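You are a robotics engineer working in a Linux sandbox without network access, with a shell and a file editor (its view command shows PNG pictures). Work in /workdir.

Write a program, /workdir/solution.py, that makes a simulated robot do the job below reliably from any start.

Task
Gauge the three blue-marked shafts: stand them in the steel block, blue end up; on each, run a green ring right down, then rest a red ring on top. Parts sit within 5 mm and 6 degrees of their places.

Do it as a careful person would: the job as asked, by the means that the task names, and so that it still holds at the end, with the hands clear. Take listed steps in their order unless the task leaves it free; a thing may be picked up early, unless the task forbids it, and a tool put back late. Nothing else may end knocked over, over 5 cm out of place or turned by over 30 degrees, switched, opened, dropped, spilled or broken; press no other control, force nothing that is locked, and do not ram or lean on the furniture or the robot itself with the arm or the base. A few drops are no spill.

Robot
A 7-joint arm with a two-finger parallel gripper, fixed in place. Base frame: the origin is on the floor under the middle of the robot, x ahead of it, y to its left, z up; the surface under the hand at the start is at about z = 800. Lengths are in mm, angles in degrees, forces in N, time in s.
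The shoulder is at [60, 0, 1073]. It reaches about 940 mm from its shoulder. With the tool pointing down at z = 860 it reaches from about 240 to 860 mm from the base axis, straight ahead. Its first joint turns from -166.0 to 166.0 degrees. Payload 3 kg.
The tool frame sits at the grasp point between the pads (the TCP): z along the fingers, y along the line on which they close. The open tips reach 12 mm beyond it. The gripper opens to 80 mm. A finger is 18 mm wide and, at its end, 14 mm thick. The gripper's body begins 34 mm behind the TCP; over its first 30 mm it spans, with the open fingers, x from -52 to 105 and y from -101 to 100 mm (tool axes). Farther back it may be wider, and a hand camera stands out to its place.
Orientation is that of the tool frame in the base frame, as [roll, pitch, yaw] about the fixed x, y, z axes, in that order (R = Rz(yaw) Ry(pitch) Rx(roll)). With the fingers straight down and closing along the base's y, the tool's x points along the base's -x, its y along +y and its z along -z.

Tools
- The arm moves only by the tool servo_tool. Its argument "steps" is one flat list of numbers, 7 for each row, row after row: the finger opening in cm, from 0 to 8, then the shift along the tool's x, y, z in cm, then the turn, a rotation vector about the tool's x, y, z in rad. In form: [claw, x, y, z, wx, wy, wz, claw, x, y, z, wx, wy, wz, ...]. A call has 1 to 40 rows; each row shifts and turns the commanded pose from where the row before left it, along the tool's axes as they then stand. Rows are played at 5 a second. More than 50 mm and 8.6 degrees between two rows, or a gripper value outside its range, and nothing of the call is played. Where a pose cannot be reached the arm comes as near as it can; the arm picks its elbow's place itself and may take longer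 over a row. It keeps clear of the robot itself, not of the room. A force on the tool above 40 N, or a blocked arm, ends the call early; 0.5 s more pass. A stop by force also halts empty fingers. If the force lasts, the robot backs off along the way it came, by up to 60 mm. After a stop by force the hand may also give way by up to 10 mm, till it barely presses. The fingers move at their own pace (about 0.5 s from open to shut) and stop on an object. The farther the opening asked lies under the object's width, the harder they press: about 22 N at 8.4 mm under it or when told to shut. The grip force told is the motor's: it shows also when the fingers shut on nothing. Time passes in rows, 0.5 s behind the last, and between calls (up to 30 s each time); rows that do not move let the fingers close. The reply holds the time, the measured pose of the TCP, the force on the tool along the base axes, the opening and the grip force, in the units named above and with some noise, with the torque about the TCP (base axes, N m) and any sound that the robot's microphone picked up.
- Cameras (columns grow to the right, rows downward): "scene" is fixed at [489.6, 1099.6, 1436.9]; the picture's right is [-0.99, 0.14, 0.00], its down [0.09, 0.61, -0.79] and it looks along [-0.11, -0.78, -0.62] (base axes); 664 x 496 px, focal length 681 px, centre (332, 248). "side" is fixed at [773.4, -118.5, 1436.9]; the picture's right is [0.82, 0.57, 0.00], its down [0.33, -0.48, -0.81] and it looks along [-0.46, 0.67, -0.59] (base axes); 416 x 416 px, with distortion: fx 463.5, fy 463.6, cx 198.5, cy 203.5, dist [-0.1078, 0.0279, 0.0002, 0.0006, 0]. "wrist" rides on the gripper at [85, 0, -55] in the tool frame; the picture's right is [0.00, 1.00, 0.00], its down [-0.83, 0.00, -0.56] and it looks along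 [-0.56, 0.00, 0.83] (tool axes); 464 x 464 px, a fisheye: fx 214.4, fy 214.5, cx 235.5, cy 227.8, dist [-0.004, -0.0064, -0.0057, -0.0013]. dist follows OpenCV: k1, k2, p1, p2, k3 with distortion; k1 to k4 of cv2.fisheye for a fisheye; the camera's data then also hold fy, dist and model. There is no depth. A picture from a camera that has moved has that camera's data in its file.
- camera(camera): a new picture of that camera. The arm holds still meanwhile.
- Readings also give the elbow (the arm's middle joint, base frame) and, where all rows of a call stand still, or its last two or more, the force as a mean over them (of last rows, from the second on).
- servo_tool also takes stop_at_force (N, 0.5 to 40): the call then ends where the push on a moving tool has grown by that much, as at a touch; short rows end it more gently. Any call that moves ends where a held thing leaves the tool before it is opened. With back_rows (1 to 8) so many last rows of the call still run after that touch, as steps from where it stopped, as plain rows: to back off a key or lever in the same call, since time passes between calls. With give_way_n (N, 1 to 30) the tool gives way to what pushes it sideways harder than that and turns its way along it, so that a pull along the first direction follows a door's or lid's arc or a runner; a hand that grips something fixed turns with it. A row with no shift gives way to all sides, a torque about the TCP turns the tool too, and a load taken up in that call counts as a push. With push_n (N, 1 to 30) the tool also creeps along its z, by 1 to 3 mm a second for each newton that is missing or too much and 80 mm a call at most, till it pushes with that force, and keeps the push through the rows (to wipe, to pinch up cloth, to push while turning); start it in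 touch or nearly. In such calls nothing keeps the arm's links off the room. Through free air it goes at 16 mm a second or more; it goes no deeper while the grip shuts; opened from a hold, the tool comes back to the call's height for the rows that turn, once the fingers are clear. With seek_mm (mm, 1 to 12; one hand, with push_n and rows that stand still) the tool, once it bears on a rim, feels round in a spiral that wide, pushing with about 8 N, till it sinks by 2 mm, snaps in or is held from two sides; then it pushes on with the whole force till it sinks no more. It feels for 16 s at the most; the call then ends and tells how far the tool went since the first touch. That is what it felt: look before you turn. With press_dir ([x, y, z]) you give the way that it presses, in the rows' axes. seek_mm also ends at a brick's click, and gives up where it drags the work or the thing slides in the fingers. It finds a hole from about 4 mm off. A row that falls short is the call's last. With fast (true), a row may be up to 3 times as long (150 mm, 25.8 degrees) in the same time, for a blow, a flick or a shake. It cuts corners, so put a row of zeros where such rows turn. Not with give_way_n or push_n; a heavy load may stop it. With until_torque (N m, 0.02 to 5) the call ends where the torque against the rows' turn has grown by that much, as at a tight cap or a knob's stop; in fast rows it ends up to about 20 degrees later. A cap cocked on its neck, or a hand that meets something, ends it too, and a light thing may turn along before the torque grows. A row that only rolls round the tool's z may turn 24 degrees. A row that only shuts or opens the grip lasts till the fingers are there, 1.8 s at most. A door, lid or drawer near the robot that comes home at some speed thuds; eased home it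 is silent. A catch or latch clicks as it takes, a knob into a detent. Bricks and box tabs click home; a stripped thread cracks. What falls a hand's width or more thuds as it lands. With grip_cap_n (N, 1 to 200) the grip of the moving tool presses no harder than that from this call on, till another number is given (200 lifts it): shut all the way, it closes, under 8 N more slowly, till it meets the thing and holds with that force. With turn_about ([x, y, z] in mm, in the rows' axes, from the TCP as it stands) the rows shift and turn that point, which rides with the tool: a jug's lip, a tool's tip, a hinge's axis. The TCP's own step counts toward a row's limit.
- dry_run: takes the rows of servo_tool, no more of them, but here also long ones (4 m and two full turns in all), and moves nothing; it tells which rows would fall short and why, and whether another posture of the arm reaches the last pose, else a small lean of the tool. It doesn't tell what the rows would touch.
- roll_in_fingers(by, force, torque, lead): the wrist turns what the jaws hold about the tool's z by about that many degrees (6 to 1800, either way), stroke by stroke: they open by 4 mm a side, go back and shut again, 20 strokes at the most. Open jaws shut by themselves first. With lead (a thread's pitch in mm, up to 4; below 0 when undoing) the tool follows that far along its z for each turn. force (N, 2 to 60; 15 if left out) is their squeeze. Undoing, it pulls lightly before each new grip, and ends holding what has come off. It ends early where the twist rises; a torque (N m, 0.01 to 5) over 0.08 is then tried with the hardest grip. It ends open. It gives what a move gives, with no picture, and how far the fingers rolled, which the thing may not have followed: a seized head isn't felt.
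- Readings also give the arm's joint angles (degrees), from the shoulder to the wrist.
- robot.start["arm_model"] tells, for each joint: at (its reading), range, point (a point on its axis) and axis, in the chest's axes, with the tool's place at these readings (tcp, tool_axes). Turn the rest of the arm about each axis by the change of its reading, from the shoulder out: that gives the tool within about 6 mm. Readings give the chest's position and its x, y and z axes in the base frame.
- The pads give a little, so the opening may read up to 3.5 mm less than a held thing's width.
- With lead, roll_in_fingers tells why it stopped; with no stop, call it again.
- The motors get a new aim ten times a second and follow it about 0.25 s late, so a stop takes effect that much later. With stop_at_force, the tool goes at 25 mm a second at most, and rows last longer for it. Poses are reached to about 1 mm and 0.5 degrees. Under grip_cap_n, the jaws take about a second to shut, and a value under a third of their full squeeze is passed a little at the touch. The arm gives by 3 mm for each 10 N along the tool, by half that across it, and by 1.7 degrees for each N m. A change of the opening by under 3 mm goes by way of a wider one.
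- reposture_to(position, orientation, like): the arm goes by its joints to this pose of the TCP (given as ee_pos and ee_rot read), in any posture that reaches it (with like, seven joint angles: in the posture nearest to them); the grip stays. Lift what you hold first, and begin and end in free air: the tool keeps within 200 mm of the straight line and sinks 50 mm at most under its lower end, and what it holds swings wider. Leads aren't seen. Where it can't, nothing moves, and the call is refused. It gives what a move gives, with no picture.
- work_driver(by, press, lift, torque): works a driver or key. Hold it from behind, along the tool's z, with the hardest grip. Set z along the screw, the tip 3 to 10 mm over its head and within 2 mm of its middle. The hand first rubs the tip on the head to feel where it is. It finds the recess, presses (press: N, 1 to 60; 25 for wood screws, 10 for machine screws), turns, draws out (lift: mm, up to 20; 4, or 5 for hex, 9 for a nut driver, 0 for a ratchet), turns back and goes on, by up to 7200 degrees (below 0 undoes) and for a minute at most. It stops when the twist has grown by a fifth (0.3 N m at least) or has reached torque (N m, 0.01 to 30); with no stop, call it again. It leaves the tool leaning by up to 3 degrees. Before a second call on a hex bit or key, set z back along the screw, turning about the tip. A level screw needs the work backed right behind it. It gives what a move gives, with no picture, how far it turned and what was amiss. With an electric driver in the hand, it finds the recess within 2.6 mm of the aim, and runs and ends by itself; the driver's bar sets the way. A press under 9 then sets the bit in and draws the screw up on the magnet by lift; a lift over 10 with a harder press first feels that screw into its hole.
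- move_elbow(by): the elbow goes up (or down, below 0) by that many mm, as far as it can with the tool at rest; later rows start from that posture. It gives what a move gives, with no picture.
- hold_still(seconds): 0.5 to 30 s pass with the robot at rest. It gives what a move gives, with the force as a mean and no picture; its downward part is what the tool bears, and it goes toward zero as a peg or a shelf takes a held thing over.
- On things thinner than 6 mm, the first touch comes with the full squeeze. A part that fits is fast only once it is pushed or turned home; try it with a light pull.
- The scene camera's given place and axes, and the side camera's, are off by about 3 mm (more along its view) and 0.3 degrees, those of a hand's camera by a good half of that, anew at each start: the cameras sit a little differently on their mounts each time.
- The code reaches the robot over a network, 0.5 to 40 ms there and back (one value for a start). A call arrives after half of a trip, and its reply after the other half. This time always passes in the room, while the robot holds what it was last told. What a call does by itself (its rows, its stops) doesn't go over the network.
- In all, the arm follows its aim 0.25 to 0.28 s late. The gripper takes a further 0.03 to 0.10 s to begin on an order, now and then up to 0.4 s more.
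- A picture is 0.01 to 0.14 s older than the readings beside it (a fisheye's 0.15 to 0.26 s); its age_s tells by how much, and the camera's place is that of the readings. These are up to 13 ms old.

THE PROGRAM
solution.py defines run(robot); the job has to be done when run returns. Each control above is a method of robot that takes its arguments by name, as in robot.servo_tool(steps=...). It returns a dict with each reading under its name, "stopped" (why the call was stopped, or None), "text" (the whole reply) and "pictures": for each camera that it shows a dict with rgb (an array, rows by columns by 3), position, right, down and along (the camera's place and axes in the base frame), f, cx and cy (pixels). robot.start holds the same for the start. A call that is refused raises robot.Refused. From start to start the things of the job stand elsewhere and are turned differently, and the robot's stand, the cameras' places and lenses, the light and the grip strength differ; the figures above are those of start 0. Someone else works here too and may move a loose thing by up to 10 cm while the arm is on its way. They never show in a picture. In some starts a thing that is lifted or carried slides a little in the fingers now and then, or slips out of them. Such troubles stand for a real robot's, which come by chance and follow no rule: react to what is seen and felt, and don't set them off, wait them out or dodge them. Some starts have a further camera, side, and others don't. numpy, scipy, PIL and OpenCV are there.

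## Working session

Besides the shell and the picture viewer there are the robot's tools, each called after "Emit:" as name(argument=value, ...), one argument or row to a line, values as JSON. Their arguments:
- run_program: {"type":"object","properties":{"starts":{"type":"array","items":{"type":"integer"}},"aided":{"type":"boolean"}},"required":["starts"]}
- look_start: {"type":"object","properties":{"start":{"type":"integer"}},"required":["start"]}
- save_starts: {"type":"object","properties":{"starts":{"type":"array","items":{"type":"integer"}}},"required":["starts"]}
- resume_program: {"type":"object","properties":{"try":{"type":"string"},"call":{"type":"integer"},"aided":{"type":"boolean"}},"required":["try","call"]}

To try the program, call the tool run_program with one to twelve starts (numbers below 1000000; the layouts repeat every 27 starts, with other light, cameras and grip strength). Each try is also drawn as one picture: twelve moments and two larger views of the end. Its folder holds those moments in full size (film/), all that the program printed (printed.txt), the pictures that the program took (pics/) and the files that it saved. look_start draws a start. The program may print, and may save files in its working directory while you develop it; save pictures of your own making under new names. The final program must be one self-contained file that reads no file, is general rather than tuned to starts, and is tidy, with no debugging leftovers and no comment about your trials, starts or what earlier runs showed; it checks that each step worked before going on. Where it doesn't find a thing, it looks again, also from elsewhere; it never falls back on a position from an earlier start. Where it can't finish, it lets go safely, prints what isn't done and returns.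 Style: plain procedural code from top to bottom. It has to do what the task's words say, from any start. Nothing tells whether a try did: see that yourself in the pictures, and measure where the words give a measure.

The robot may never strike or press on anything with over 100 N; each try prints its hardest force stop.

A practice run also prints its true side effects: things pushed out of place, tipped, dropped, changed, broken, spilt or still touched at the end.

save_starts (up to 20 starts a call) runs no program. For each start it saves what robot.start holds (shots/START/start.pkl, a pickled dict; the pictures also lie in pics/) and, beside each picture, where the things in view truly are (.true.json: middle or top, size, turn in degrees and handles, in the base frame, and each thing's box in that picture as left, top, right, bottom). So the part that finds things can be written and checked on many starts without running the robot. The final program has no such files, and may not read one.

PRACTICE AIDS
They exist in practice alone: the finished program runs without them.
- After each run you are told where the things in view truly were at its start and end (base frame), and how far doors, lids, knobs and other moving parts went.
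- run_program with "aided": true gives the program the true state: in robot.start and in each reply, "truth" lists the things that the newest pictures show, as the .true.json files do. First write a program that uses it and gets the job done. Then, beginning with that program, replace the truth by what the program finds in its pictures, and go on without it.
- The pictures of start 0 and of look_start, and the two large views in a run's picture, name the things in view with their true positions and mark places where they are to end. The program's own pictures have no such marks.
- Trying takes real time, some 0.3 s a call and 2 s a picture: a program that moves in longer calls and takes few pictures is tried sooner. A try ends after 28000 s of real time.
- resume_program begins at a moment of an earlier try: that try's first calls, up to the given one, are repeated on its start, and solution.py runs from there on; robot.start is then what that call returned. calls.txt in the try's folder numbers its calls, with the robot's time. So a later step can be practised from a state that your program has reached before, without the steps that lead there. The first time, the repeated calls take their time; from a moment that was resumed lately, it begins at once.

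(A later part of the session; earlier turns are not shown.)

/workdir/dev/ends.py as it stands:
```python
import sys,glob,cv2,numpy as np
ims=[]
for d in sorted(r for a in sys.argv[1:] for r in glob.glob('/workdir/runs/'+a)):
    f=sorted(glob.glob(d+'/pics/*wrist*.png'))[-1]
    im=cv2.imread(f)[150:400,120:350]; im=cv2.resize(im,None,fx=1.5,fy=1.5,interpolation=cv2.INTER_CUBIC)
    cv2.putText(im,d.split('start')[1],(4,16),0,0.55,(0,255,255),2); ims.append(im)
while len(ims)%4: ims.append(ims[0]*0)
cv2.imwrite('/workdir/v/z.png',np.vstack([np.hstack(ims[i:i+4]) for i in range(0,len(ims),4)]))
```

View /workdir/v/z.png

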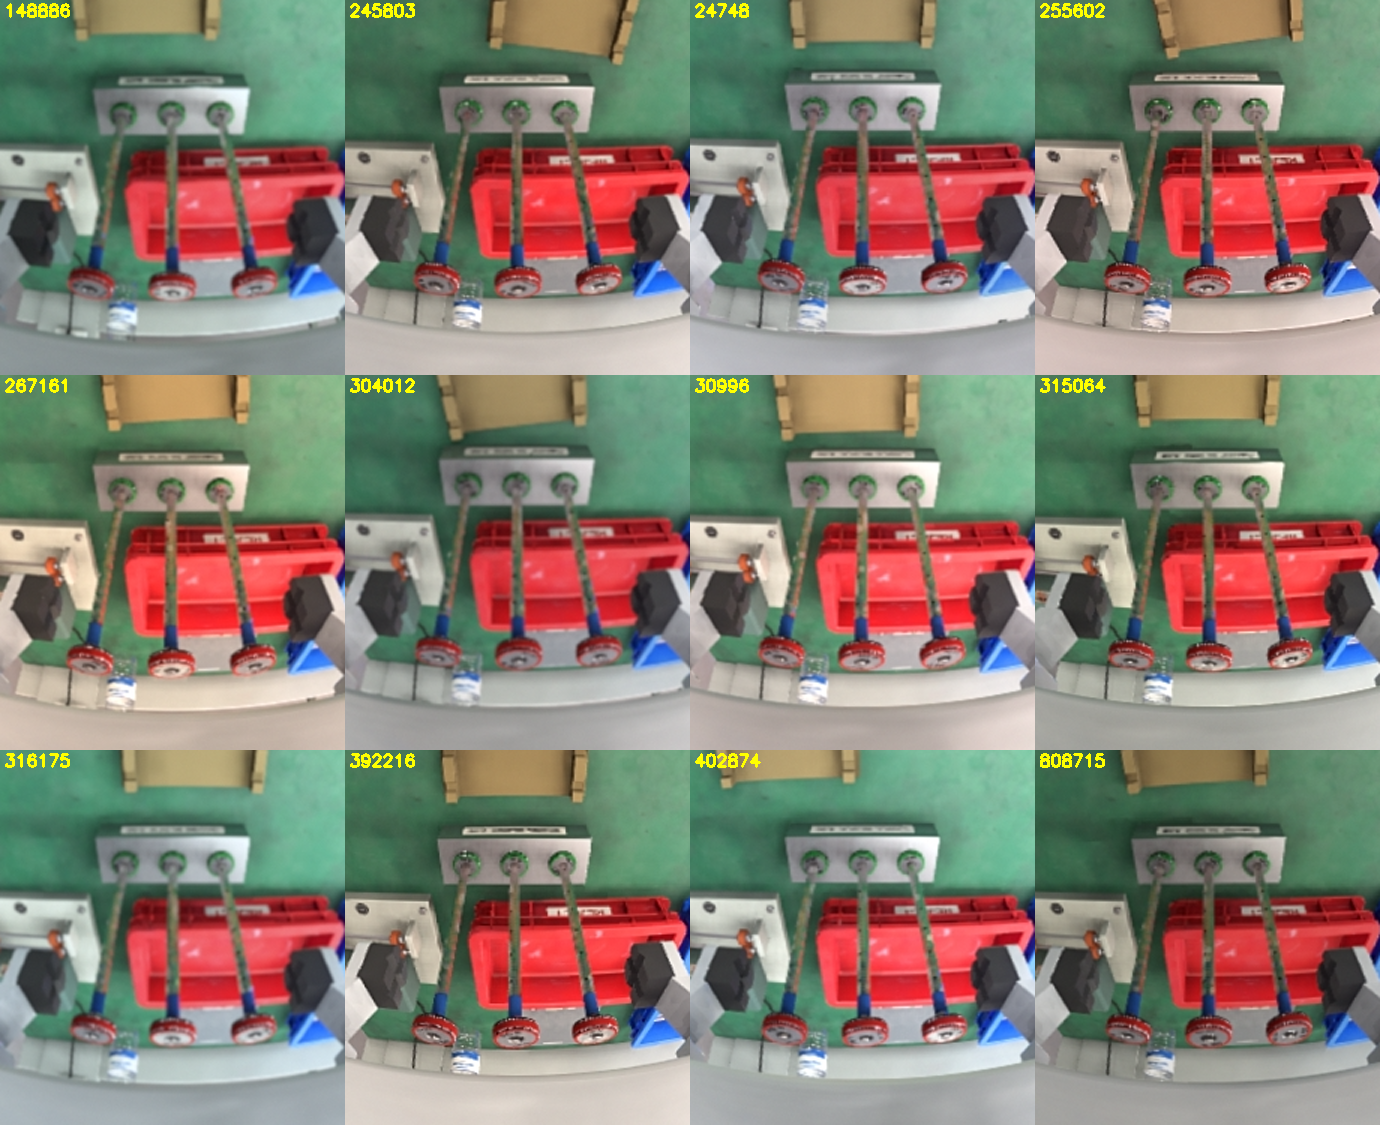

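Emit:
run_program(
  starts=[533514,576600,373535,975729,383946,343060,369972,699702],
)

```text
start 533514: the program ran to its end; ended at 555 s after 224 calls; force stops 0; side effects: none; picture: runs/040_start533514/film.png
truly, at the start (base frame, mm): blue-marked shaft middle [337.0, 420.0, 821.0], turned -47.0 degrees; blue-marked shaft middle [367.0, 446.0, 821.0], turned -47.0 degrees; blue-marked shaft middle [398.0, 472.0, 821.0], turned -47.0 degrees; green ring gauge middle [541.0, 358.0, 805.0], turned 22.0 degrees; green ring gauge middle [240.0, 569.0, 805.0], turned 9.0 degrees; green ring gauge middle [217.0, 645.0, 805.0], turned -176.0 degrees; red ring gauge middle [534.0, 438.0, 805.0], turned -27.0 degrees; red ring gauge middle [592.0, 294.0, 805.0], turned -8.0 degrees; red ring gauge middle [465.0, 305.0, 805.0], turned 76.0 degrees; long shaft rest middle [367.0, 446.0, 811.0], turned -47.0 degrees; gauge block middle [444.0, 543.0, 819.0], turned -45.0 degrees; notched comb middle [214.0, 741.0, 811.0], turned -45.0 degrees; stiff lot tag middle [60.0, 711.0, 834.0], turned -45.0 degrees; notched comb middle [180.0, 768.0, 811.0], turned -45.0 degrees; tag stand middle [60.0, 711.0, 810.0], turned -45.0 degrees; notched comb middle [153.0, 802.0, 811.0], turned -45.0 degrees
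truly, at the end (base frame, mm): blue-marked shaft middle [484.0, 504.0, 933.0], turned 64.0 degrees; blue-marked shaft middle [444.0, 543.0, 933.0], turned 81.0 degrees; blue-marked shaft middle [404.0, 583.0, 933.0], turned 63.0 degrees; green ring gauge middle [444.0, 543.0, 843.0], turned 30.0 degrees; green ring gauge middle [484.0, 504.0, 843.0], turned 29.0 degrees; green ring gauge middle [405.0, 583.0, 843.0], turned 115.0 degrees; red ring gauge middle [444.0, 543.0, 1051.0], turned 8.0 degrees; red ring gauge middle [404.0, 582.0, 1050.0], turned -9.0 degrees; red ring gauge middle [483.0, 503.0, 1051.0], turned 106.0 degrees; long shaft rest middle [368.0, 447.0, 811.0], turned -47.0 degrees; gauge block middle [444.0, 543.0, 819.0], turned -45.0 degrees; reject crate middle [502.0, 728.0, 837.0], turned -45.0 degrees; idle roller middle [694.0, 468.0, 850.0], turned to 0.0 degrees (shut 0.0, open 360.0); power key of the roller stand middle [673.0, 447.0, 821.0], slid to -0.0 (shut 0.0, open 2.0); notched comb middle [214.0, 741.0, 811.0], turned -45.0 degrees; driven roller middle [713.0, 487.0, 850.0], turned to 0.0 degrees (shut 0.0, open 360.0)
truly, parts that move: idle roller turns from 0 (shut) to 360 (open) degrees: 0 at the start, 0 to 0 on the way, 0 at the end; power key of the roller stand slides from 0 (shut) to 2 (open) mm: -0 at the start, -0 to -0 on the way, -0 at the end; right bench drawer slides from 0 (shut) to 340 (open) mm: 0 at the start, 0 to 0 on the way, 0 at the end; driven roller turns from 0 (shut) to 360 (open) degrees: 0 at the start, 0 to 0 on the way, 0 at the end; digital scale tare button slides from 0 (shut) to 2 (open) mm: -0 at the start, -0 to -0 on the way, -0 at the end

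start 576600: the program ran to its end; ended at 612 s after 235 calls; force stops 0; side effects: none; picture: runs/040_start576600/film.png
truly, at the start (base frame, mm): blue-marked shaft middle [492.0, 249.0, 821.0], turned -45.0 degrees; blue-marked shaft middle [522.0, 276.0, 821.0], turned -45.0 degrees; blue-marked shaft middle [551.0, 303.0, 821.0], turned -45.0 degrees; green ring gauge middle [303.0, 434.0, 805.0], turned 87.0 degrees; green ring gauge middle [482.0, 485.0, 805.0], turned -48.0 degrees; green ring gauge middle [434.0, 573.0, 805.0], turned 118.0 degrees; red ring gauge middle [718.0, 209.0, 805.0], turned 59.0 degrees; red ring gauge middle [675.0, 290.0, 805.0], turned 62.0 degrees; red ring gauge middle [769.0, 232.0, 805.0], turned -133.0 degrees; stiff lot tag middle [201.0, 569.0, 834.0], turned -45.0 degrees; tag stand middle [201.0, 569.0, 810.0], turned -45.0 degrees; notched comb middle [321.0, 627.0, 811.0], turned -45.0 degrees; notched comb middle [355.0, 600.0, 811.0], turned -45.0 degrees; notched comb middle [294.0, 661.0, 811.0], turned -45.0 degrees; notched comb middle [260.0, 687.0, 811.0], turned -45.0 degrees; grey tote middle [170.0, 779.0, 826.0], turned -45.0 degrees
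truly, at the end (base frame, mm): blue-marked shaft middle [625.0, 362.0, 933.0], turned -105.0 degrees; blue-marked shaft middle [585.0, 402.0, 933.0], turned -120.0 degrees; blue-marked shaft middle [545.0, 442.0, 933.0], turned 164.0 degrees; green ring gauge middle [545.0, 442.0, 843.0], turned 54.0 degrees; green ring gauge middle [625.0, 362.0, 843.0], turned 35.0 degrees; green ring gauge middle [585.0, 402.0, 843.0], turned 133.0 degrees; red ring gauge middle [585.0, 402.0, 1050.0], turned 87.0 degrees; red ring gauge middle [625.0, 362.0, 1050.0], turned 103.0 degrees; red ring gauge middle [546.0, 442.0, 1051.0], turned -169.0 degrees; long shaft rest middle [523.0, 278.0, 811.0], turned -45.0 degrees; gauge block middle [585.0, 402.0, 819.0], turned -45.0 degrees; reject crate middle [643.0, 587.0, 837.0], turned -45.0 degrees; idle roller middle [835.0, 327.0, 850.0], turned to 0.0 degrees (shut 0.0, open 360.0); power key of the roller stand middle [814.0, 306.0, 821.0], slid to -0.0 (shut 0.0, open 2.0); notched comb middle [355.0, 600.0, 811.0], turned -45.0 degrees; driven roller middle [854.0, 346.0, 850.0], turned to 0.0 degrees (shut 0.0, open 360.0)
truly, parts that move: idle roller turns from 0 (shut) to 360 (open) degrees: 0 at the start, 0 to 0 on the way, 0 at the end; power key of the roller stand slides from 0 (shut) to 2 (open) mm: -0 at the start, -0 to -0 on the way, -0 at the end; right bench drawer slides from 0 (shut) to 340 (open) mm: 0 at the start, 0 to 0 on the way, 0 at the end; driven roller turns from 0 (shut) to 360 (open) degrees: 0 at the start, 0 to 0 on the way, 0 at the end

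start 373535: the program ran to its end; ended at 626 s after 244 calls; force stops 0; side effects: none; picture: runs/040_start373535/film.png
truly, at the start (base frame, mm): blue-marked shaft middle [518.0, -58.0, 821.0], turned -86.0 degrees; blue-marked shaft middle [558.0, -57.0, 821.0], turned -86.0 degrees; blue-marked shaft middle [598.0, -56.0, 821.0], turned -86.0 degrees; green ring gauge middle [692.0, 93.0, 805.0], turned 177.0 degrees; green ring gauge middle [616.0, 129.0, 805.0], turned 132.0 degrees; green ring gauge middle [676.0, 182.0, 805.0], turned 72.0 degrees; red ring gauge middle [714.0, -229.0, 805.0], turned 167.0 degrees; red ring gauge middle [657.0, -270.0, 805.0], turned 12.0 degrees; red ring gauge middle [589.0, -310.0, 805.0], turned -136.0 degrees; long shaft rest middle [558.0, -57.0, 811.0], turned -86.0 degrees; stiff lot tag middle [545.0, 310.0, 834.0], turned -90.0 degrees; tag stand middle [545.0, 310.0, 810.0], turned -90.0 degrees; notched comb middle [675.0, 223.0, 811.0], turned -90.0 degrees; gauge block middle [698.0, -80.0, 819.0], turned -90.0 degrees; notched comb middle [670.0, 266.0, 811.0], turned -90.0 degrees; notched comb middle [675.0, 309.0, 811.0], turned -90.0 degrees
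truly, at the end (base frame, mm): blue-marked shaft middle [698.0, -136.0, 933.0], turned 1.0 degrees; blue-marked shaft middle [698.0, -80.0, 933.0], turned -42.0 degrees; blue-marked shaft middle [698.0, -24.0, 933.0], turned -41.0 degrees; green ring gauge middle [698.0, -136.0, 843.0], turned -120.0 degrees; green ring gauge middle [698.0, -24.0, 843.0], turned 70.0 degrees; green ring gauge middle [698.0, -80.0, 843.0], turned 15.0 degrees; red ring gauge middle [698.0, -25.0, 1050.0], turned 166.0 degrees; red ring gauge middle [698.0, -136.0, 1051.0], turned 54.0 degrees; red ring gauge middle [698.0, -80.0, 1050.0], turned -108.0 degrees; long shaft rest middle [559.0, -57.0, 811.0], turned -86.0 degrees; gauge block middle [698.0, -80.0, 819.0], turned -90.0 degrees; reject crate middle [870.0, 10.0, 837.0], turned -90.0 degrees; idle roller middle [822.0, -310.0, 850.0], turned to 0.0 degrees (shut 0.0, open 360.0); power key of the roller stand middle [792.0, -310.0, 821.0], slid to -0.0 (shut 0.0, open 2.0); notched comb middle [675.0, 223.0, 811.0], turned -90.0 degrees; driven roller middle [848.0, -310.0, 850.0], turned to 0.0 degrees (shut 0.0, open 360.0)
truly, parts that move: idle roller turns from 0 (shut) to 360 (open) degrees: 0 at the start, 0 to 0 on the way, 0 at the end; power key of the roller stand slides from 0 (shut) to 2 (open) mm: -0 at the start, -0 to -0 on the way, -0 at the end; right bench drawer slides from 0 (shut) to 340 (open) mm: 0 at the start, 0 to 0 on the way, 0 at the end; driven roller turns from 0 (shut) to 360 (open) degrees: 0 at the start, 0 to 0 on the way, 0 at the end; digital scale tare button slides from 0 (shut) to 2 (open) mm: -0 at the start, -0 to -0 on the way, -0 at the end

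start 975729: the program ran to its end; ended at 565 s after 228 calls; force stops 0; side effects: none; picture: runs/040_start975729/film.png
truly, at the start (base frame, mm): blue-marked shaft middle [357.0, 449.0, 821.0], turned -40.0 degrees; blue-marked shaft middle [384.0, 478.0, 821.0], turned -40.0 degrees; blue-marked shaft middle [412.0, 508.0, 821.0], turned -40.0 degrees; green ring gauge middle [353.0, 666.0, 805.0], turned 143.0 degrees; green ring gauge middle [298.0, 644.0, 805.0], turned 131.0 degrees; green ring gauge middle [266.0, 699.0, 805.0], turned -107.0 degrees; red ring gauge middle [581.0, 473.0, 805.0], turned 105.0 degrees; red ring gauge middle [667.0, 429.0, 805.0], turned -85.0 degrees; red ring gauge middle [599.0, 325.0, 805.0], turned -63.0 degrees; stiff lot tag middle [95.0, 746.0, 834.0], turned -45.0 degrees; tag stand middle [95.0, 746.0, 810.0], turned -45.0 degrees
truly, at the end (base frame, mm): blue-marked shaft middle [519.0, 539.0, 933.0], turned 116.0 degrees; blue-marked shaft middle [479.0, 579.0, 933.0], turned -81.0 degrees; blue-marked shaft middle [440.0, 618.0, 933.0], turned 44.0 degrees; green ring gauge middle [519.0, 539.0, 843.0], turned -145.0 degrees; green ring gauge middle [479.0, 579.0, 843.0], turned 120.0 degrees; green ring gauge middle [440.0, 618.0, 843.0], turned -155.0 degrees; red ring gauge middle [439.0, 619.0, 1050.0], turned 82.0 degrees; red ring gauge middle [519.0, 539.0, 1051.0], turned -54.0 degrees; red ring gauge middle [479.0, 579.0, 1050.0], turned -46.0 degrees; long shaft rest middle [385.0, 479.0, 811.0], turned -40.0 degrees; gauge block middle [479.0, 579.0, 819.0], turned -45.0 degrees; reject crate middle [537.0, 764.0, 837.0], turned -45.0 degrees; idle roller middle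 [729.0, 503.0, 850.0], turned to 0.0 degrees (shut 0.0, open 360.0); power key of the roller stand middle [708.0, 483.0, 821.0], slid to -0.0 (shut 0.0, open 2.0); notched comb middle [249.0, 777.0, 811.0], turned -45.0 degrees; driven roller middle [748.0, 522.0, 850.0], turned to 0.0 degrees (shut 0.0, open 360.0)
truly, parts that move: idle roller turns from 0 (shut) to 360 (open) degrees: 0 at the start, 0 to 0 on the way, 0 at the end; power key of the roller stand slides from 0 (shut) to 2 (open) mm: -0 at the start, -0 to -0 on the way, -0 at the end; right bench drawer slides from 0 (shut) to 340 (open) mm: 0 at the start, 0 to 0 on the way, 0 at the end; driven roller turns from 0 (shut) to 360 (open) degrees: 0 at the start, 0 to 0 on the way, 0 at the end; digital scale tare button slides from 0 (shut) to 2 (open) mm: -0 at the start, -0 to -0 on the way, -0 at the end

start 383946: the program ran to its end; ended at 603 s after 245 calls; force stops 0; side effects: none; picture: runs/040_start383946/film.png
truly, at the start (base frame, mm): blue-marked shaft middle [465.0, 355.0, 821.0], turned -45.0 degrees; blue-marked shaft middle [495.0, 382.0, 821.0], turned -45.0 degrees; blue-marked shaft middle [525.0, 409.0, 821.0], turned -45.0 degrees; green ring gauge middle [321.0, 575.0, 805.0], turned 66.0 degrees; green ring gauge middle [338.0, 466.0, 805.0], turned -33.0 degrees; green ring gauge middle [491.0, 615.0, 805.0], turned -89.0 degrees; red ring gauge middle [731.0, 367.0, 805.0], turned 140.0 degrees; red ring gauge middle [707.0, 280.0, 805.0], turned -76.0 degrees; red ring gauge middle [628.0, 203.0, 805.0], turned -162.0 degrees; long shaft rest middle [495.0, 382.0, 811.0], turned -45.0 degrees
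truly, at the end (base frame, mm): blue-marked shaft middle [625.0, 433.0, 933.0], turned 83.0 degrees; blue-marked shaft middle [585.0, 473.0, 933.0], turned -117.0 degrees; blue-marked shaft middle [546.0, 512.0, 933.0], turned -99.0 degrees; green ring gauge middle [546.0, 512.0, 843.0], turned 25.0 degrees; green ring gauge middle [585.0, 473.0, 843.0], turned -30.0 degrees; green ring gauge middle [625.0, 433.0, 843.0], turned -25.0 degrees; red ring gauge middle [546.0, 513.0, 1051.0], turned 130.0 degrees; red ring gauge middle [625.0, 433.0, 1050.0], turned -33.0 degrees; red ring gauge middle [585.0, 472.0, 1051.0], turned -140.0 degrees; long shaft rest middle [495.0, 382.0, 811.0], turned -45.0 degrees; gauge block middle [585.0, 473.0, 819.0], turned -45.0 degrees; reject crate middle [643.0, 658.0, 837.0], turned -45.0 degrees; idle roller middle [835.0, 397.0, 850.0], turned to 0.0 degrees (shut 0.0, open 360.0); power key of the roller stand middle [814.0, 377.0, 821.0], slid to -0.0 (shut 0.0, open 2.0); notched comb middle [355.0, 670.0, 811.0], turned -45.0 degrees; driven roller middle [854.0, 416.0, 850.0], turned to 0.0 degrees (shut 0.0, open 360.0)
truly, parts that move: idle roller turns from 0 (shut) to 360 (open) degrees: 0 at the start, 0 to 0 on the way, 0 at the end; power key of the roller stand slides from 0 (shut) to 2 (open) mm: -0 at the start, -0 to -0 on the way, -0 at the end; driven roller turns from 0 (shut) to 360 (open) degrees: 0 at the start, 0 to 0 on the way, 0 at the end; digital scale tare button slides from 0 (shut) to 2 (open) mm: -0 at the start, -0 to -0 on the way, -0 at the end; right bench drawer slides from 0 (shut) to 340 (open) mm: 0 at the start, 0 to 0 on the way, 0 at the end

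start 343060: the program ran to its end; ended at 667 s after 267 calls; force stops 0; side effects: none; picture: runs/040_start343060/film.png
truly, at the start (base frame, mm): blue-marked shaft middle [378.0, 460.0, 821.0], turned -52.0 degrees; blue-marked shaft middle [411.0, 483.0, 821.0], turned -52.0 degrees; blue-marked shaft middle [444.0, 506.0, 821.0], turned -52.0 degrees; green ring gauge middle [453.0, 595.0, 805.0], turned 43.0 degrees; green ring gauge middle [392.0, 685.0, 805.0], turned -34.0 degrees; green ring gauge middle [341.0, 657.0, 805.0], turned 32.0 degrees; red ring gauge middle [311.0, 562.0, 805.0], turned -3.0 degrees; red ring gauge middle [710.0, 395.0, 805.0], turned -108.0 degrees; red ring gauge middle [651.0, 426.0, 805.0], turned 138.0 degrees; long shaft rest middle [411.0, 483.0, 811.0], turned -52.0 degrees; gauge block middle [550.0, 508.0, 819.0], turned -45.0 degrees; power key of the roller stand middle [779.0, 412.0, 821.0], slid to -0.0 (shut 0.0, open 2.0); idle roller middle [800.0, 432.0, 850.0], turned to 0.0 degrees (shut 0.0, open 360.0)
truly, at the end (base frame, mm): blue-marked shaft middle [590.0, 468.0, 933.0], turned 67.0 degrees; blue-marked shaft middle [550.0, 508.0, 933.0], turned 63.0 degrees; blue-marked shaft middle [510.0, 547.0, 933.0], turned -171.0 degrees; green ring gauge middle [590.0, 468.0, 843.0], turned 124.0 degrees; green ring gauge middle [550.0, 508.0, 843.0], turned -30.0 degrees; green ring gauge middle [510.0, 547.0, 843.0], turned -95.0 degrees; red ring gauge middle [510.0, 547.0, 1050.0], turned -73.0 degrees; red ring gauge middle [550.0, 507.0, 1050.0], turned -118.0 degrees; red ring gauge middle [589.0, 469.0, 1050.0], turned -131.0 degrees; long shaft rest middle [411.0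, 484.0, 811.0], turned -53.0 degrees; gauge block middle [550.0, 508.0, 819.0], turned -45.0 degrees; reject crate middle [608.0, 693.0, 837.0], turned -45.0 degrees; idle roller middle [800.0, 432.0, 850.0], turned to 0.0 degrees (shut 0.0, open 360.0); power key of the roller stand middle [779.0, 412.0, 821.0], slid to -0.0 (shut 0.0, open 2.0); notched comb middle [320.0, 706.0, 811.0], turned -45.0 degrees; driven roller middle [819.0, 451.0, 850.0], turned to 0.0 degrees (shut 0.0, open 360.0)
truly, parts that move: power key of the roller stand slides from 0 (shut) to 2 (open) mm: -0 at the start, -0 to -0 on the way, -0 at the end; idle roller turns from 0 (shut) to 360 (open) degrees: 0 at the start, 0 to 0 on the way, 0 at the end; right bench drawer slides from 0 (shut) to 340 (open) mm: 0 at the start, 0 to 0 on the way, 0 at the end; driven roller turns from 0 (shut) to 360 (open) degrees: 0 at the start, 0 to 0 on the way, 0 at the end; digital scale tare button slides from 0 (shut) to 2 (open) mm: -0 at the start, -0 to -0 on the way, -0 at the end

start 369972: the program ran to its end; ended at 578 s after 226 calls; force stops 0; side effects: none; picture: runs/040_start369972/film.png
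truly, at the start (base frame, mm): blue-marked shaft middle [336.0, 447.0, 821.0], turned -45.0 degrees; blue-marked shaft middle [366.0, 474.0, 821.0], turned -45.0 degrees; blue-marked shaft middle [395.0, 501.0, 821.0], turned -45.0 degrees; green ring gauge middle [370.0, 698.0, 805.0], turned -156.0 degrees; green ring gauge middle [434.0, 652.0, 805.0], turned 88.0 degrees; green ring gauge middle [225.0, 581.0, 805.0], turned 71.0 degrees; red ring gauge middle [513.0, 387.0, 805.0], turned 155.0 degrees; red ring gauge middle [547.0, 279.0, 805.0], turned -63.0 degrees; red ring gauge middle [687.0, 403.0, 805.0], turned 149.0 degrees; long shaft rest middle [366.0, 474.0, 811.0], turned -45.0 degrees; stiff lot tag middle [131.0, 711.0, 834.0], turned -45.0 degrees; tag stand middle [131.0, 711.0, 810.0], turned -45.0 degrees
truly, at the end (base frame, mm): blue-marked shaft middle [554.0, 504.0, 933.0], turned 134.0 degrees; blue-marked shaft middle [515.0, 543.0, 933.0], turned 46.0 degrees; blue-marked shaft middle [475.0, 583.0, 933.0], turned 91.0 degrees; green ring gauge middle [554.0, 504.0, 843.0], turned -147.0 degrees; green ring gauge middle [515.0, 543.0, 843.0], turned -90.0 degrees; green ring gauge middle [475.0, 583.0, 843.0], turned 23.0 degrees; red ring gauge middle [554.0, 503.0, 1050.0], turned -179.0 degrees; red ring gauge middle [475.0, 582.0, 1050.0], turned -64.0 degrees; red ring gauge middle [515.0, 544.0, 1050.0], turned 159.0 degrees; long shaft rest middle [368.0, 475.0, 811.0], turned -45.0 degrees; gauge block middle [515.0, 543.0, 819.0], turned -45.0 degrees; reject crate middle [573.0, 728.0, 837.0], turned -45.0 degrees; idle roller middle [765.0, 468.0, 850.0], turned to 0.0 degrees (shut 0.0, open 360.0); power key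 of the roller stand middle [744.0, 447.0, 821.0], slid to -0.0 (shut 0.0, open 2.0); notched comb middle [284.0, 741.0, 811.0], turned -45.0 degrees; driven roller middle [784.0, 487.0, 850.0], turned to 0.0 degrees (shut 0.0, open 360.0)
truly, parts that move: idle roller turns from 0 (shut) to 360 (open) degrees: 0 at the start, 0 to 0 on the way, 0 at the end; power key of the roller stand slides from 0 (shut) to 2 (open) mm: -0 at the start, -0 to -0 on the way, -0 at the end; driven roller turns from 0 (shut) to 360 (open) degrees: 0 at the start, 0 to 0 on the way, 0 at the end; right bench drawer slides from 0 (shut) to 340 (open) mm: 0 at the start, 0 to 0 on the way, 0 at the end

start 699702: the program ran to its end; ended at 572 s after 231 calls; force stops 0; side effects: none; picture: runs/040_start699702/film.png
truly, at the start (base frame, mm): blue-marked shaft middle [487.0, 466.0, 821.0], turned -46.0 degrees; blue-marked shaft middle [517.0, 493.0, 821.0], turned -46.0 degrees; blue-marked shaft middle [548.0, 519.0, 821.0], turned -46.0 degrees; green ring gauge middle [422.0, 670.0, 805.0], turned -125.0 degrees; green ring gauge middle [337.0, 676.0, 805.0], turned 64.0 degrees; green ring gauge middle [352.0, 592.0, 805.0], turned -89.0 degrees; red ring gauge middle [762.0, 361.0, 805.0], turned -151.0 degrees; red ring gauge middle [719.0, 511.0, 805.0], turned 20.0 degrees; red ring gauge middle [573.0, 384.0, 805.0], turned 169.0 degrees; long shaft rest middle [517.0, 493.0, 811.0], turned -46.0 degrees; gauge block middle [585.0, 614.0, 819.0], turned -45.0 degrees
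truly, at the end (base frame, mm): blue-marked shaft middle [625.0, 574.0, 933.0], turned 153.0 degrees; blue-marked shaft middle [585.0, 614.0, 933.0], turned -153.0 degrees; blue-marked shaft middle [546.0, 653.0, 933.0], turned 177.0 degrees; green ring gauge middle [625.0, 574.0, 843.0], turned -126.0 degrees; green ring gauge middle [545.0, 653.0, 843.0], turned 12.0 degrees; green ring gauge middle [585.0, 614.0, 843.0], turned -104.0 degrees; red ring gauge middle [585.0, 614.0, 1050.0], turned -116.0 degrees; red ring gauge middle [546.0, 654.0, 1050.0], turned -130.0 degrees; red ring gauge middle [626.0, 574.0, 1050.0], turned 135.0 degrees; long shaft rest middle [520.0, 495.0, 811.0], turned -46.0 degrees; gauge block middle [585.0, 614.0, 819.0], turned -45.0 degrees; reject crate middle [643.0, 799.0, 837.0], turned -45.0 degrees; idle roller middle [835.0, 538.0, 850.0], turned to 0.0 degrees (shut 0.0, open 360.0); power key of the roller stand middle [815.0, 518.0, 821.0], slid to -0.0 (shut 0.0, open 2.0); notched comb middle [355.0, 812.0, 811.0], turned -45.0 degrees; driven roller middle [855.0, 558.0, 850.0], turned to 0.0 degrees (shut 0.0, open 360.0)
truly, parts that move: power key of the roller stand slides from 0 (shut) to 2 (open) mm: -0 at the start, -0 to -0 on the way, -0 at the end; idle roller turns from 0 (shut) to 360 (open) degrees: 0 at the start, 0 to 0 on the way, 0 at the end; driven roller turns from 0 (shut) to 360 (open) degrees: 0 at the start, 0 to 0 on the way, 0 at the end; right bench drawer slides from 0 (shut) to 340 (open) mm: 0 at the start, 0 to 0 on the way, 0 at the end
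```

Emit:
run_program(
  starts=[550313,59764,660699,755769,315256,279406,488405],
)

```text
start 550313: the program ran to its end; ended at 630 s after 264 calls; force stops 0; side effects: none; picture: runs/041_start550313/film.png
truly, at the start (base frame, mm): blue-marked shaft middle [318.0, 361.0, 821.0], turned -57.0 degrees; blue-marked shaft middle [352.0, 381.0, 821.0], turned -57.0 degrees; blue-marked shaft middle [387.0, 401.0, 821.0], turned -57.0 degrees; green ring gauge middle [257.0, 548.0, 805.0], turned -138.0 degrees; green ring gauge middle [120.0, 527.0, 805.0], turned 9.0 degrees; green ring gauge middle [296.0, 637.0, 805.0], turned -96.0 degrees; red ring gauge middle [510.0, 226.0, 805.0], turned -46.0 degrees; red ring gauge middle [357.0, 607.0, 805.0], turned 85.0 degrees; red ring gauge middle [532.0, 358.0, 805.0], turned -3.0 degrees; long shaft rest middle [352.0, 381.0, 811.0], turned -57.0 degrees; gauge block middle [444.0, 472.0, 819.0], turned -45.0 degrees; power key of the roller stand middle [673.0, 376.0, 821.0], slid to -0.0 (shut 0.0, open 2.0); idle roller middle [694.0, 397.0, 850.0], turned to 0.0 degrees (shut 0.0, open 360.0); driven roller middle [713.0, 416.0, 850.0], turned to 0.0 degrees (shut 0.0, open 360.0)
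truly, at the end (base frame, mm): blue-marked shaft middle [484.0, 433.0, 933.0], turned -153.0 degrees; blue-marked shaft middle [444.0, 472.0, 933.0], turned -147.0 degrees; blue-marked shaft middle [404.0, 512.0, 933.0], turned 165.0 degrees; green ring gauge middle [483.0, 433.0, 843.0], turned -115.0 degrees; green ring gauge middle [444.0, 472.0, 843.0], turned -30.0 degrees; green ring gauge middle [404.0, 512.0, 843.0], turned -106.0 degrees; red ring gauge middle [444.0, 472.0, 1051.0], turned -25.0 degrees; red ring gauge middle [405.0, 512.0, 1051.0], turned 64.0 degrees; red ring gauge middle [483.0, 433.0, 1051.0], turned 27.0 degrees; long shaft rest middle [352.0, 381.0, 811.0], turned -57.0 degrees; gauge block middle [444.0, 472.0, 819.0], turned -45.0 degrees; reject crate middle [502.0, 658.0, 837.0], turned -45.0 degrees; idle roller middle [694.0, 397.0, 850.0], turned to 0.0 degrees (shut 0.0, open 360.0); power key of the roller stand middle [673.0, 376.0, 821.0], slid to -0.0 (shut 0.0, open 2.0); notched comb middle [214.0, 670.0, 811.0], turned -45.0 degrees; driven roller middle [713.0, 416.0, 850.0], turned to 0.0 degrees (shut 0.0, open 360.0)
truly, parts that move: power key of the roller stand slides from 0 (shut) to 2 (open) mm: -0 at the start, -0 to -0 on the way, -0 at the end; idle roller turns from 0 (shut) to 360 (open) degrees: 0 at the start, 0 to 0 on the way, 0 at the end; driven roller turns from 0 (shut) to 360 (open) degrees: 0 at the start, 0 to 0 on the way, 0 at the end; right bench drawer slides from 0 (shut) to 340 (open) mm: 0 at the start, 0 to 0 on the way, 0 at the end; digital scale tare button slides from 0 (shut) to 2 (open) mm: -0 at the start, -0 to -0 on the way, -0 at the end

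start 59764: the program ran to its end; ended at 544 s after 224 calls; force stops 0; side effects: none; picture: runs/041_start59764/film.png
truly, at the start (base frame, mm): blue-marked shaft middle [351.0, 453.0, 821.0], turned -47.0 degrees; blue-marked shaft middle [381.0, 479.0, 821.0], turned -47.0 degrees; blue-marked shaft middle [412.0, 505.0, 821.0], turned -47.0 degrees; green ring gauge middle [267.0, 675.0, 805.0], turned -119.0 degrees; green ring gauge middle [220.0, 632.0, 805.0], turned 113.0 degrees; green ring gauge middle [370.0, 679.0, 805.0], turned 165.0 degrees; red ring gauge middle [670.0, 354.0, 805.0], turned -33.0 degrees; red ring gauge middle [288.0, 560.0, 805.0], turned 177.0 degrees; red ring gauge middle [590.0, 448.0, 805.0], turned 173.0 degrees; stiff lot tag middle [95.0, 746.0, 834.0], turned -45.0 degrees
truly, at the end (base frame, mm): blue-marked shaft middle [519.0, 539.0, 933.0], turned -49.0 degrees; blue-marked shaft middle [479.0, 579.0, 933.0], turned 64.0 degrees; blue-marked shaft middle [440.0, 618.0, 933.0], turned 56.0 degrees; green ring gauge middle [479.0, 579.0, 843.0], turned -149.0 degrees; green ring gauge middle [440.0, 618.0, 843.0], turned 55.0 degrees; green ring gauge middle [519.0, 539.0, 843.0], turned -117.0 degrees; red ring gauge middle [440.0, 618.0, 1051.0], turned -35.0 degrees; red ring gauge middle [518.0, 539.0, 1050.0], turned 138.0 degrees; red ring gauge middle [479.0, 579.0, 1051.0], turned -180.0 degrees; long shaft rest middle [380.0, 478.0, 811.0], turned -46.0 degrees; gauge block middle [479.0, 579.0, 819.0], turned -45.0 degrees; reject crate middle [537.0, 764.0, 837.0], turned -45.0 degrees; idle roller middle [729.0, 503.0, 850.0], turned to 0.0 degrees (shut 0.0, open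 360.0); power key of the roller stand middle [708.0, 483.0, 821.0], slid to -0.0 (shut 0.0, open 2.0); notched comb middle [249.0, 777.0, 811.0], turned -45.0 degrees; driven roller middle [748.0, 522.0, 850.0], turned to 0.0 degrees (shut 0.0, open 360.0)
truly, parts that move: idle roller turns from 0 (shut) to 360 (open) degrees: 0 at the start, 0 to 0 on the way, 0 at the end; power key of the roller stand slides from 0 (shut) to 2 (open) mm: -0 at the start, -0 to -0 on the way, -0 at the end; driven roller turns from 0 (shut) to 360 (open) degrees: 0 at the start, 0 to 0 on the way, 0 at the end; right bench drawer slides from 0 (shut) to 340 (open) mm: 0 at the start, 0 to 0 on the way, 0 at the end

start 660699: the program ran to its end; ended at 566 s after 242 calls; force stops 0; side effects: none; picture: runs/041_start660699/film.png
truly, at the start (base frame, mm): blue-marked shaft middle [412.0, 496.0, 821.0], turned -40.0 degrees; blue-marked shaft middle [439.0, 526.0, 821.0], turned -40.0 degrees; blue-marked shaft middle [466.0, 555.0, 821.0], turned -40.0 degrees; green ring gauge middle [268.0, 608.0, 805.0], turned -120.0 degrees; green ring gauge middle [359.0, 686.0, 805.0], turned -74.0 degrees; green ring gauge middle [373.0, 761.0, 805.0], turned -50.0 degrees; red ring gauge middle [585.0, 434.0, 805.0], turned 113.0 degrees; red ring gauge middle [636.0, 532.0, 805.0], turned -174.0 degrees; red ring gauge middle [687.0, 382.0, 805.0], turned -154.0 degrees
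truly, at the end (base frame, mm): blue-marked shaft middle [554.0, 574.0, 933.0], turned -124.0 degrees; blue-marked shaft middle [515.0, 614.0, 933.0], turned -90.0 degrees; blue-marked shaft middle [475.0, 653.0, 933.0], turned -146.0 degrees; green ring gauge middle [475.0, 653.0, 843.0], turned 179.0 degrees; green ring gauge middle [554.0, 574.0, 843.0], turned -49.0 degrees; green ring gauge middle [515.0, 613.0, 843.0], turned -90.0 degrees; red ring gauge middle [555.0, 575.0, 1050.0], turned 140.0 degrees; red ring gauge middle [514.0, 613.0, 1051.0], turned -175.0 degrees; red ring gauge middle [475.0, 654.0, 1050.0], turned -156.0 degrees; long shaft rest middle [440.0, 528.0, 811.0], turned -40.0 degrees; gauge block middle [515.0, 614.0, 819.0], turned -45.0 degrees; reject crate middle [573.0, 799.0, 837.0], turned -45.0 degrees; idle roller middle [765.0, 538.0, 850.0], turned to 0.0 degrees (shut 0.0, open 360.0); power key of the roller stand middle [744.0, 518.0, 821.0], slid to -0.0 (shut 0.0, open 2.0); notched comb middle [284.0, 812.0, 811.0], turned -45.0 degrees; driven roller middle [784.0, 558.0, 850.0], turned to 0.0 degrees (shut 0.0, open 360.0)
truly, parts that move: power key of the roller stand slides from 0 (shut) to 2 (open) mm: -0 at the start, -0 to -0 on the way, -0 at the end; idle roller turns from 0 (shut) to 360 (open) degrees: 0 at the start, 0 to 0 on the way, 0 at the end; right bench drawer slides from 0 (shut) to 340 (open) mm: 0 at the start, 0 to 0 on the way, 0 at the end; driven roller turns from 0 (shut) to 360 (open) degrees: 0 at the start, 0 to 0 on the way, 0 at the end

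start 755769: the program ran to its end; ended at 605 s after 249 calls; force stops 0; side effects: none; picture: runs/041_start755769/film.png
truly, at the start (base frame, mm): blue-marked shaft middle [349.0, 517.0, 821.0], turned -46.0 degrees; blue-marked shaft middle [379.0, 544.0, 821.0], turned -46.0 degrees; blue-marked shaft middle [409.0, 570.0, 821.0], turned -46.0 degrees; green ring gauge middle [426.0, 753.0, 805.0], turned 2.0 degrees; green ring gauge middle [311.0, 706.0, 805.0], turned 61.0 degrees; green ring gauge middle [340.0, 798.0, 805.0], turned -119.0 degrees; red ring gauge middle [585.0, 317.0, 805.0], turned 141.0 degrees; red ring gauge middle [621.0, 534.0, 805.0], turned -46.0 degrees; red ring gauge middle [496.0, 415.0, 805.0], turned 2.0 degrees; long shaft rest middle [379.0, 544.0, 811.0], turned -46.0 degrees; gauge block middle [515.0, 614.0, 819.0], turned -45.0 degrees
truly, at the end (base frame, mm): blue-marked shaft middle [554.0, 574.0, 933.0], turned -141.0 degrees; blue-marked shaft middle [515.0, 614.0, 933.0], turned -158.0 degrees; blue-marked shaft middle [475.0, 654.0, 933.0], turned 59.0 degrees; green ring gauge middle [515.0, 614.0, 843.0], turned -180.0 degrees; green ring gauge middle [554.0, 574.0, 843.0], turned 63.0 degrees; green ring gauge middle [475.0, 654.0, 843.0], turned 175.0 degrees; red ring gauge middle [475.0, 654.0, 1051.0], turned 139.0 degrees; red ring gauge middle [514.0, 613.0, 1050.0], turned -89.0 degrees; red ring gauge middle [554.0, 575.0, 1050.0], turned 25.0 degrees; long shaft rest middle [380.0, 544.0, 811.0], turned -46.0 degrees; gauge block middle [515.0, 614.0, 819.0], turned -45.0 degrees; reject crate middle [573.0, 799.0, 837.0], turned -45.0 degrees; idle roller middle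 [765.0, 538.0, 850.0], turned to 0.0 degrees (shut 0.0, open 360.0); power key of the roller stand middle [744.0, 518.0, 821.0], slid to -0.0 (shut 0.0, open 2.0); notched comb middle [284.0, 812.0, 811.0], turned -45.0 degrees; driven roller middle [784.0, 558.0, 850.0], turned to 0.0 degrees (shut 0.0, open 360.0)
truly, parts that move: power key of the roller stand slides from 0 (shut) to 2 (open) mm: -0 at the start, -0 to -0 on the way, -0 at the end; idle roller turns from 0 (shut) to 360 (open) degrees: 0 at the start, 0 to 0 on the way, 0 at the end; driven roller turns from 0 (shut) to 360 (open) degrees: 0 at the start, 0 to 0 on the way, 0 at the end; right bench drawer slides from 0 (shut) to 340 (open) mm: 0 at the start, 0 to 0 on the way, 0 at the end

start 315256: the program ran to its end; ended at 545 s after 232 calls; force stops 0; side effects: none; picture: runs/041_start315256/film.png
truly, at the start (base frame, mm): blue-marked shaft middle [359.0, 390.0, 821.0], turned -45.0 degrees; blue-marked shaft middle [389.0, 417.0, 821.0], turned -45.0 degrees; blue-marked shaft middle [418.0, 444.0, 821.0], turned -45.0 degrees; green ring gauge middle [266.0, 605.0, 805.0], turned -63.0 degrees; green ring gauge middle [242.0, 527.0, 805.0], turned 47.0 degrees; green ring gauge middle [365.0, 664.0, 805.0], turned 9.0 degrees; red ring gauge middle [212.0, 480.0, 805.0], turned 177.0 degrees; red ring gauge middle [499.0, 270.0, 805.0], turned -103.0 degrees; red ring gauge middle [602.0, 375.0, 805.0], turned -70.0 degrees; stiff lot tag middle [95.0, 675.0, 834.0], turned -45.0 degrees; long shaft rest middle [389.0, 417.0, 811.0], turned -45.0 degrees; notched comb middle [249.0, 706.0, 811.0], turned -45.0 degrees; tag stand middle [95.0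, 675.0, 810.0], turned -45.0 degrees; notched comb middle [215.0, 733.0, 811.0], turned -45.0 degrees; gauge block middle [479.0, 508.0, 819.0], turned -45.0 degrees; notched comb middle [188.0, 767.0, 811.0], turned -45.0 degrees
truly, at the end (base frame, mm): blue-marked shaft middle [519.0, 468.0, 933.0], turned -178.0 degrees; blue-marked shaft middle [479.0, 508.0, 933.0], turned 112.0 degrees; blue-marked shaft middle [439.0, 548.0, 933.0], turned 171.0 degrees; green ring gauge middle [479.0, 508.0, 843.0], turned -90.0 degrees; green ring gauge middle [439.0, 548.0, 843.0], turned -5.0 degrees; green ring gauge middle [518.0, 468.0, 843.0], turned 58.0 degrees; red ring gauge middle [439.0, 548.0, 1051.0], turned 136.0 degrees; red ring gauge middle [518.0, 469.0, 1050.0], turned -67.0 degrees; red ring gauge middle [479.0, 508.0, 1050.0], turned -58.0 degrees; long shaft rest middle [388.0, 416.0, 811.0], turned -45.0 degrees; gauge block middle [479.0, 508.0, 819.0], turned -45.0 degrees; reject crate middle [537.0, 693.0, 837.0], turned -45.0 degrees; idle roller middle [729.0, 433.0, 850.0], turned to 0.0 degrees (shut 0.0, open 360.0); power key of the roller stand middle [708.0, 412.0, 821.0], slid to -0.0 (shut 0.0, open 2.0); notched comb middle [249.0, 706.0, 811.0], turned -45.0 degrees; driven roller middle [748.0, 452.0, 850.0], turned to 0.0 degrees (shut 0.0, open 360.0)
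truly, parts that move: idle roller turns from 0 (shut) to 360 (open) degrees: 0 at the start, 0 to 0 on the way, 0 at the end; power key of the roller stand slides from 0 (shut) to 2 (open) mm: -0 at the start, -0 to -0 on the way, -0 at the end; driven roller turns from 0 (shut) to 360 (open) degrees: 0 at the start, 0 to 0 on the way, 0 at the end; right bench drawer slides from 0 (shut) to 340 (open) mm: 0 at the start, 0 to 0 on the way, 0 at the end

start 279406: the program ran to its end; ended at 531 s after 220 calls; force stops 0; side effects: none; picture: runs/041_start279406/film.png
truly, at the start (base frame, mm): blue-marked shaft middle [505.0, 385.0, 821.0], turned -38.0 degrees; blue-marked shaft middle [531.0, 415.0, 821.0], turned -38.0 degrees; blue-marked shaft middle [557.0, 446.0, 821.0], turned -38.0 degrees; green ring gauge middle [452.0, 698.0, 805.0], turned 77.0 degrees; green ring gauge middle [488.0, 622.0, 805.0], turned 45.0 degrees; green ring gauge middle [521.0, 584.0, 805.0], turned 58.0 degrees; red ring gauge middle [708.0, 256.0, 805.0], turned 62.0 degrees; red ring gauge middle [754.0, 345.0, 805.0], turned 58.0 degrees; red ring gauge middle [820.0, 281.0, 805.0], turned 3.0 degrees; top tool cabinet drawer middle [431.0, -360.0, 841.0], slid to 0.0 (shut 0.0, open 375.0)
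truly, at the end (base frame, mm): blue-marked shaft middle [660.0, 468.0, 933.0], turned -87.0 degrees; blue-marked shaft middle [621.0, 508.0, 933.0], turned -67.0 degrees; blue-marked shaft middle [581.0, 548.0, 933.0], turned 132.0 degrees; green ring gauge middle [581.0, 548.0, 843.0], turned 10.0 degrees; green ring gauge middle [621.0, 508.0, 843.0], turned 27.0 degrees; green ring gauge middle [660.0, 468.0, 843.0], turned 134.0 degrees; red ring gauge middle [620.0, 509.0, 1050.0], turned 88.0 degrees; red ring gauge middle [660.0, 469.0, 1050.0], turned 97.0 degrees; red ring gauge middle [581.0, 548.0, 1051.0], turned 15.0 degrees; long shaft rest middle [532.0, 416.0, 811.0], turned -38.0 degrees; gauge block middle [621.0, 508.0, 819.0], turned -45.0 degrees; reject crate middle [679.0, 693.0, 837.0], turned -45.0 degrees; idle roller middle [871.0, 433.0, 850.0], turned to 0.0 degrees (shut 0.0, open 360.0); power key of the roller stand middle [850.0, 412.0, 821.0], slid to -0.0 (shut 0.0, open 2.0); notched comb middle [390.0, 706.0, 811.0], turned -45.0 degrees; driven roller middle [890.0, 452.0, 850.0], turned to 0.0 degrees (shut 0.0, open 360.0)
truly, parts that move: top tool cabinet drawer slides from 0 (shut) to 375 (open) mm: 0 at the start, 0 to 0 on the way, 0 at the end; idle roller turns from 0 (shut) to 360 (open) degrees: 0 at the start, 0 to 0 on the way, 0 at the end; power key of the roller stand slides from 0 (shut) to 2 (open) mm: -0 at the start, -0 to -0 on the way, -0 at the end; right bench drawer slides from 0 (shut) to 340 (open) mm: 0 at the start, 0 to 0 on the way, 0 at the end; driven roller turns from 0 (shut) to 360 (open) degrees: 0 at the start, 0 to 0 on the way, 0 at the end; digital scale tare button slides from 0 (shut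) to 2 (open) mm: -0 at the start, -0 to -0 on the way, -0 at the end

start 488405: the program ran to its end; ended at 498 s after 203 calls; force stops 0; side effects: none; picture: runs/041_start488405/film.png
truly, at the start (base frame, mm): blue-marked shaft middle [376.0, 444.0, 821.0], turned -41.0 degrees; blue-marked shaft middle [404.0, 473.0, 821.0], turned -41.0 degrees; blue-marked shaft middle [431.0, 502.0, 821.0], turned -41.0 degrees; green ring gauge middle [325.0, 682.0, 805.0], turned -108.0 degrees; green ring gauge middle [297.0, 593.0, 805.0], turned -133.0 degrees; green ring gauge middle [398.0, 633.0, 805.0], turned -65.0 degrees; red ring gauge middle [611.0, 335.0, 805.0], turned -84.0 degrees; red ring gauge middle [645.0, 384.0, 805.0], turned 115.0 degrees; red ring gauge middle [639.0, 263.0, 805.0], turned -123.0 degrees; long shaft rest middle [404.0, 473.0, 811.0], turned -41.0 degrees; stiff lot tag middle [131.0, 711.0, 834.0], turned -45.0 degrees; tag stand middle [131.0, 711.0, 810.0], turned -45.0 degrees
truly, at the end (base frame, mm): blue-marked shaft middle [554.0, 504.0, 933.0], turned 56.0 degrees; blue-marked shaft middle [515.0, 543.0, 933.0], turned 89.0 degrees; blue-marked shaft middle [475.0, 583.0, 933.0], turned 54.0 degrees; green ring gauge middle [475.0, 583.0, 843.0], turned -155.0 degrees; green ring gauge middle [515.0, 543.0, 843.0], turned -150.0 degrees; green ring gauge middle [554.0, 504.0, 843.0], turned 5.0 degrees; red ring gauge middle [515.0, 543.0, 1050.0], turned -60.0 degrees; red ring gauge middle [554.0, 504.0, 1051.0], turned 144.0 degrees; red ring gauge middle [475.0, 583.0, 1051.0], turned -115.0 degrees; long shaft rest middle [405.0, 475.0, 811.0], turned -41.0 degrees; gauge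 block middle [515.0, 543.0, 819.0], turned -45.0 degrees; reject crate middle [572.0, 729.0, 837.0], turned -45.0 degrees; idle roller middle [765.0, 468.0, 850.0], turned to 0.0 degrees (shut 0.0, open 360.0); power key of the roller stand middle [744.0, 447.0, 821.0], slid to -0.0 (shut 0.0, open 2.0); notched comb middle [284.0, 741.0, 811.0], turned -45.0 degrees; driven roller middle [784.0, 487.0, 850.0], turned to 0.0 degrees (shut 0.0, open 360.0)
truly, parts that move: idle roller turns from 0 (shut) to 360 (open) degrees: 0 at the start, 0 to 0 on the way, 0 at the end; power key of the roller stand slides from 0 (shut) to 2 (open) mm: -0 at the start, -0 to -0 on the way, -0 at the end; right bench drawer slides from 0 (shut) to 340 (open) mm: 0 at the start, 0 to 0 on the way, 0 at the end; driven roller turns from 0 (shut) to 360 (open) degrees: 0 at the start, 0 to 0 on the way, 0 at the end; digital scale tare button slides from 0 (shut) to 2 (open) mm: -0 at the start, -0 to -0 on the way, -0 at the end
```

```bash
cd /workdir; for d in runs/04[01]*; do [ -s $d/printed.txt ] && echo "$d: $(head -5 $d/printed.txt)"; done; python3 dev/ends.py '040*' '041*'; cmp solution.py final_v1.py && cmp solution.py runs/041_start488405/solution.py && echo same; head -5 runs/041_start488405/calls.txt | cut -c1-200; grep -il "thud\|heard" runs/039*/calls.txt runs/04[01]*/calls.txt; sed -n 1,45p solution.py; tail -62 solution.py
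```

```text
same
1 5.7 s servo_tool
2 5.7 s camera
3 9.4 s servo_tool
4 9.4 s camera
5 13.1 s servo_tool
"""Stands three shafts in the gauge block, runs a green ring down each and rests a red ring on top.

A pose is [x, y, z, heading, tilt]: the fingers close level, across the heading, and point
down and, by the tilt, towards the heading. Lengths are in mm, angles in degrees.
"""
import cv2
import numpy as np
from scipy.ndimage import binary_closing, binary_opening, distance_transform_edt, grey_closing, map_coordinates
from scipy.optimize import least_squares
from scipy.spatial.transform import Rotation as Rot

UP = np.array([0.0, 0.0, 1.0])
STILL = np.zeros(3)
SHOULDER = np.array([60.0, 0.0, 1073.0])
MAX_REACH = 700.0                # from the shoulder to the wrist
CAMERA = np.array([85.0, 0.0, -55.0])
BENCH = 800.0
BLOCK_TOP = BENCH + 38
HOLE_PITCH, HOLE_DEPTH = 56.0, 30.0
SHAFT_HALF = 125.0
CHAMFER = 2.0                    # by which a shaft's end looks shorter from above
MARK = 99.5                      # from a shaft's middle to the middle of its blue mark
ON_REST = BENCH + 21             # height of a shaft's axis on the wooden rest
RING_HALF = 5.0                  # half of a ring's thickness
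RING_OPENING = 42.0
SHAFT_TOP = BLOCK_TOP - HOLE_DEPTH + 2 * SHAFT_HALF
MARK_Z = SHAFT_TOP - SHAFT_HALF + MARK
STEP_Z = SHAFT_TOP - 12          # where a standing shaft gets its full thickness
TALLEST, OVERHANG = 80.0, 9.0    # allowed for things on the bench that were not measured
SHAFT_TILT, RING_TILT = 56.0, 50.0   # tilts at which an upright shaft passes by the hand
SAFE_Z = SHAFT_TOP + 37          # the hand passes over standing shafts at this height

ROD = 0.07                       # the least contrast of a lying shaft
TRIES = 6                        # for each step

state = {}


class Setback(Exception):
    """A step did not work out."""


# ---------------------------------------------------------------- geometry and pictures

def unit(v):
    if not threaded:
        raise Setback("the ring does not go onto its shaft")
    if colour == "green":
        run_down(middle, index)
    set_fingers(42, grip_cap_n=200)
    state["done"].add((colour, index))
    rise()


def open_steps():
    steps = [("shaft", index) for index in (2, 1, 0)]
    steps += [(colour, index) for colour in ("green", "red") for index in range(3)]
    return [step for step in steps if step not in state["done"]]


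def describe(part, index):
    return "%s at the %s hole" % (part if part == "shaft" else part + " ring", ("right", "middle", "left")[index])


def recover(reason):
    print("Setback:", reason)
    for _ in range(3):
        try:
            return withdraw()
        except (Setback, state["robot"].Refused) as hindrance:
            print("While drawing back:", hindrance)


def gauge_shafts():
    """Does the steps in their order, and lets a look at the block decide which one is next."""
    needs, tries = {"green": "shaft", "red": "green"}, []
    for _ in range(9 * TRIES):
        try:
            if not inspect() and not find_block([state["overview"]]):
                print("The steel block is no longer found.")
                return
            steps = [(part, index) for part, index in open_steps() if tries.count((part, index)) < TRIES
                     and (part == "shaft" or (needs[part], index) in state["done"])]
            if not steps:
                return
            part, index = steps[0]
            tries.append(steps[0])
            if part == "shaft":
                stand_shaft(index)
            else:
                place_ring(part, index)
        except (Setback, state["robot"].Refused) as reason:
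            recover(reason)


def run(robot):
    state.clear()
    state.update({"robot": robot, "opening": 80, "mount": np.zeros(6), "bias": np.zeros(3), "done": set(),
                  "brought": set(), "views": [], "low things": [], "trail": [], "tried": [], "blocked": []})
    note(robot.start)
    if find_block([make_view(picture, name == "wrist") for name, picture in robot.start["pictures"].items()]):
        make_room()
        gauge_shafts()
    else:
        print("The steel block was not found.")
    for step in open_steps():
        print("Not done:", describe(*step))
```

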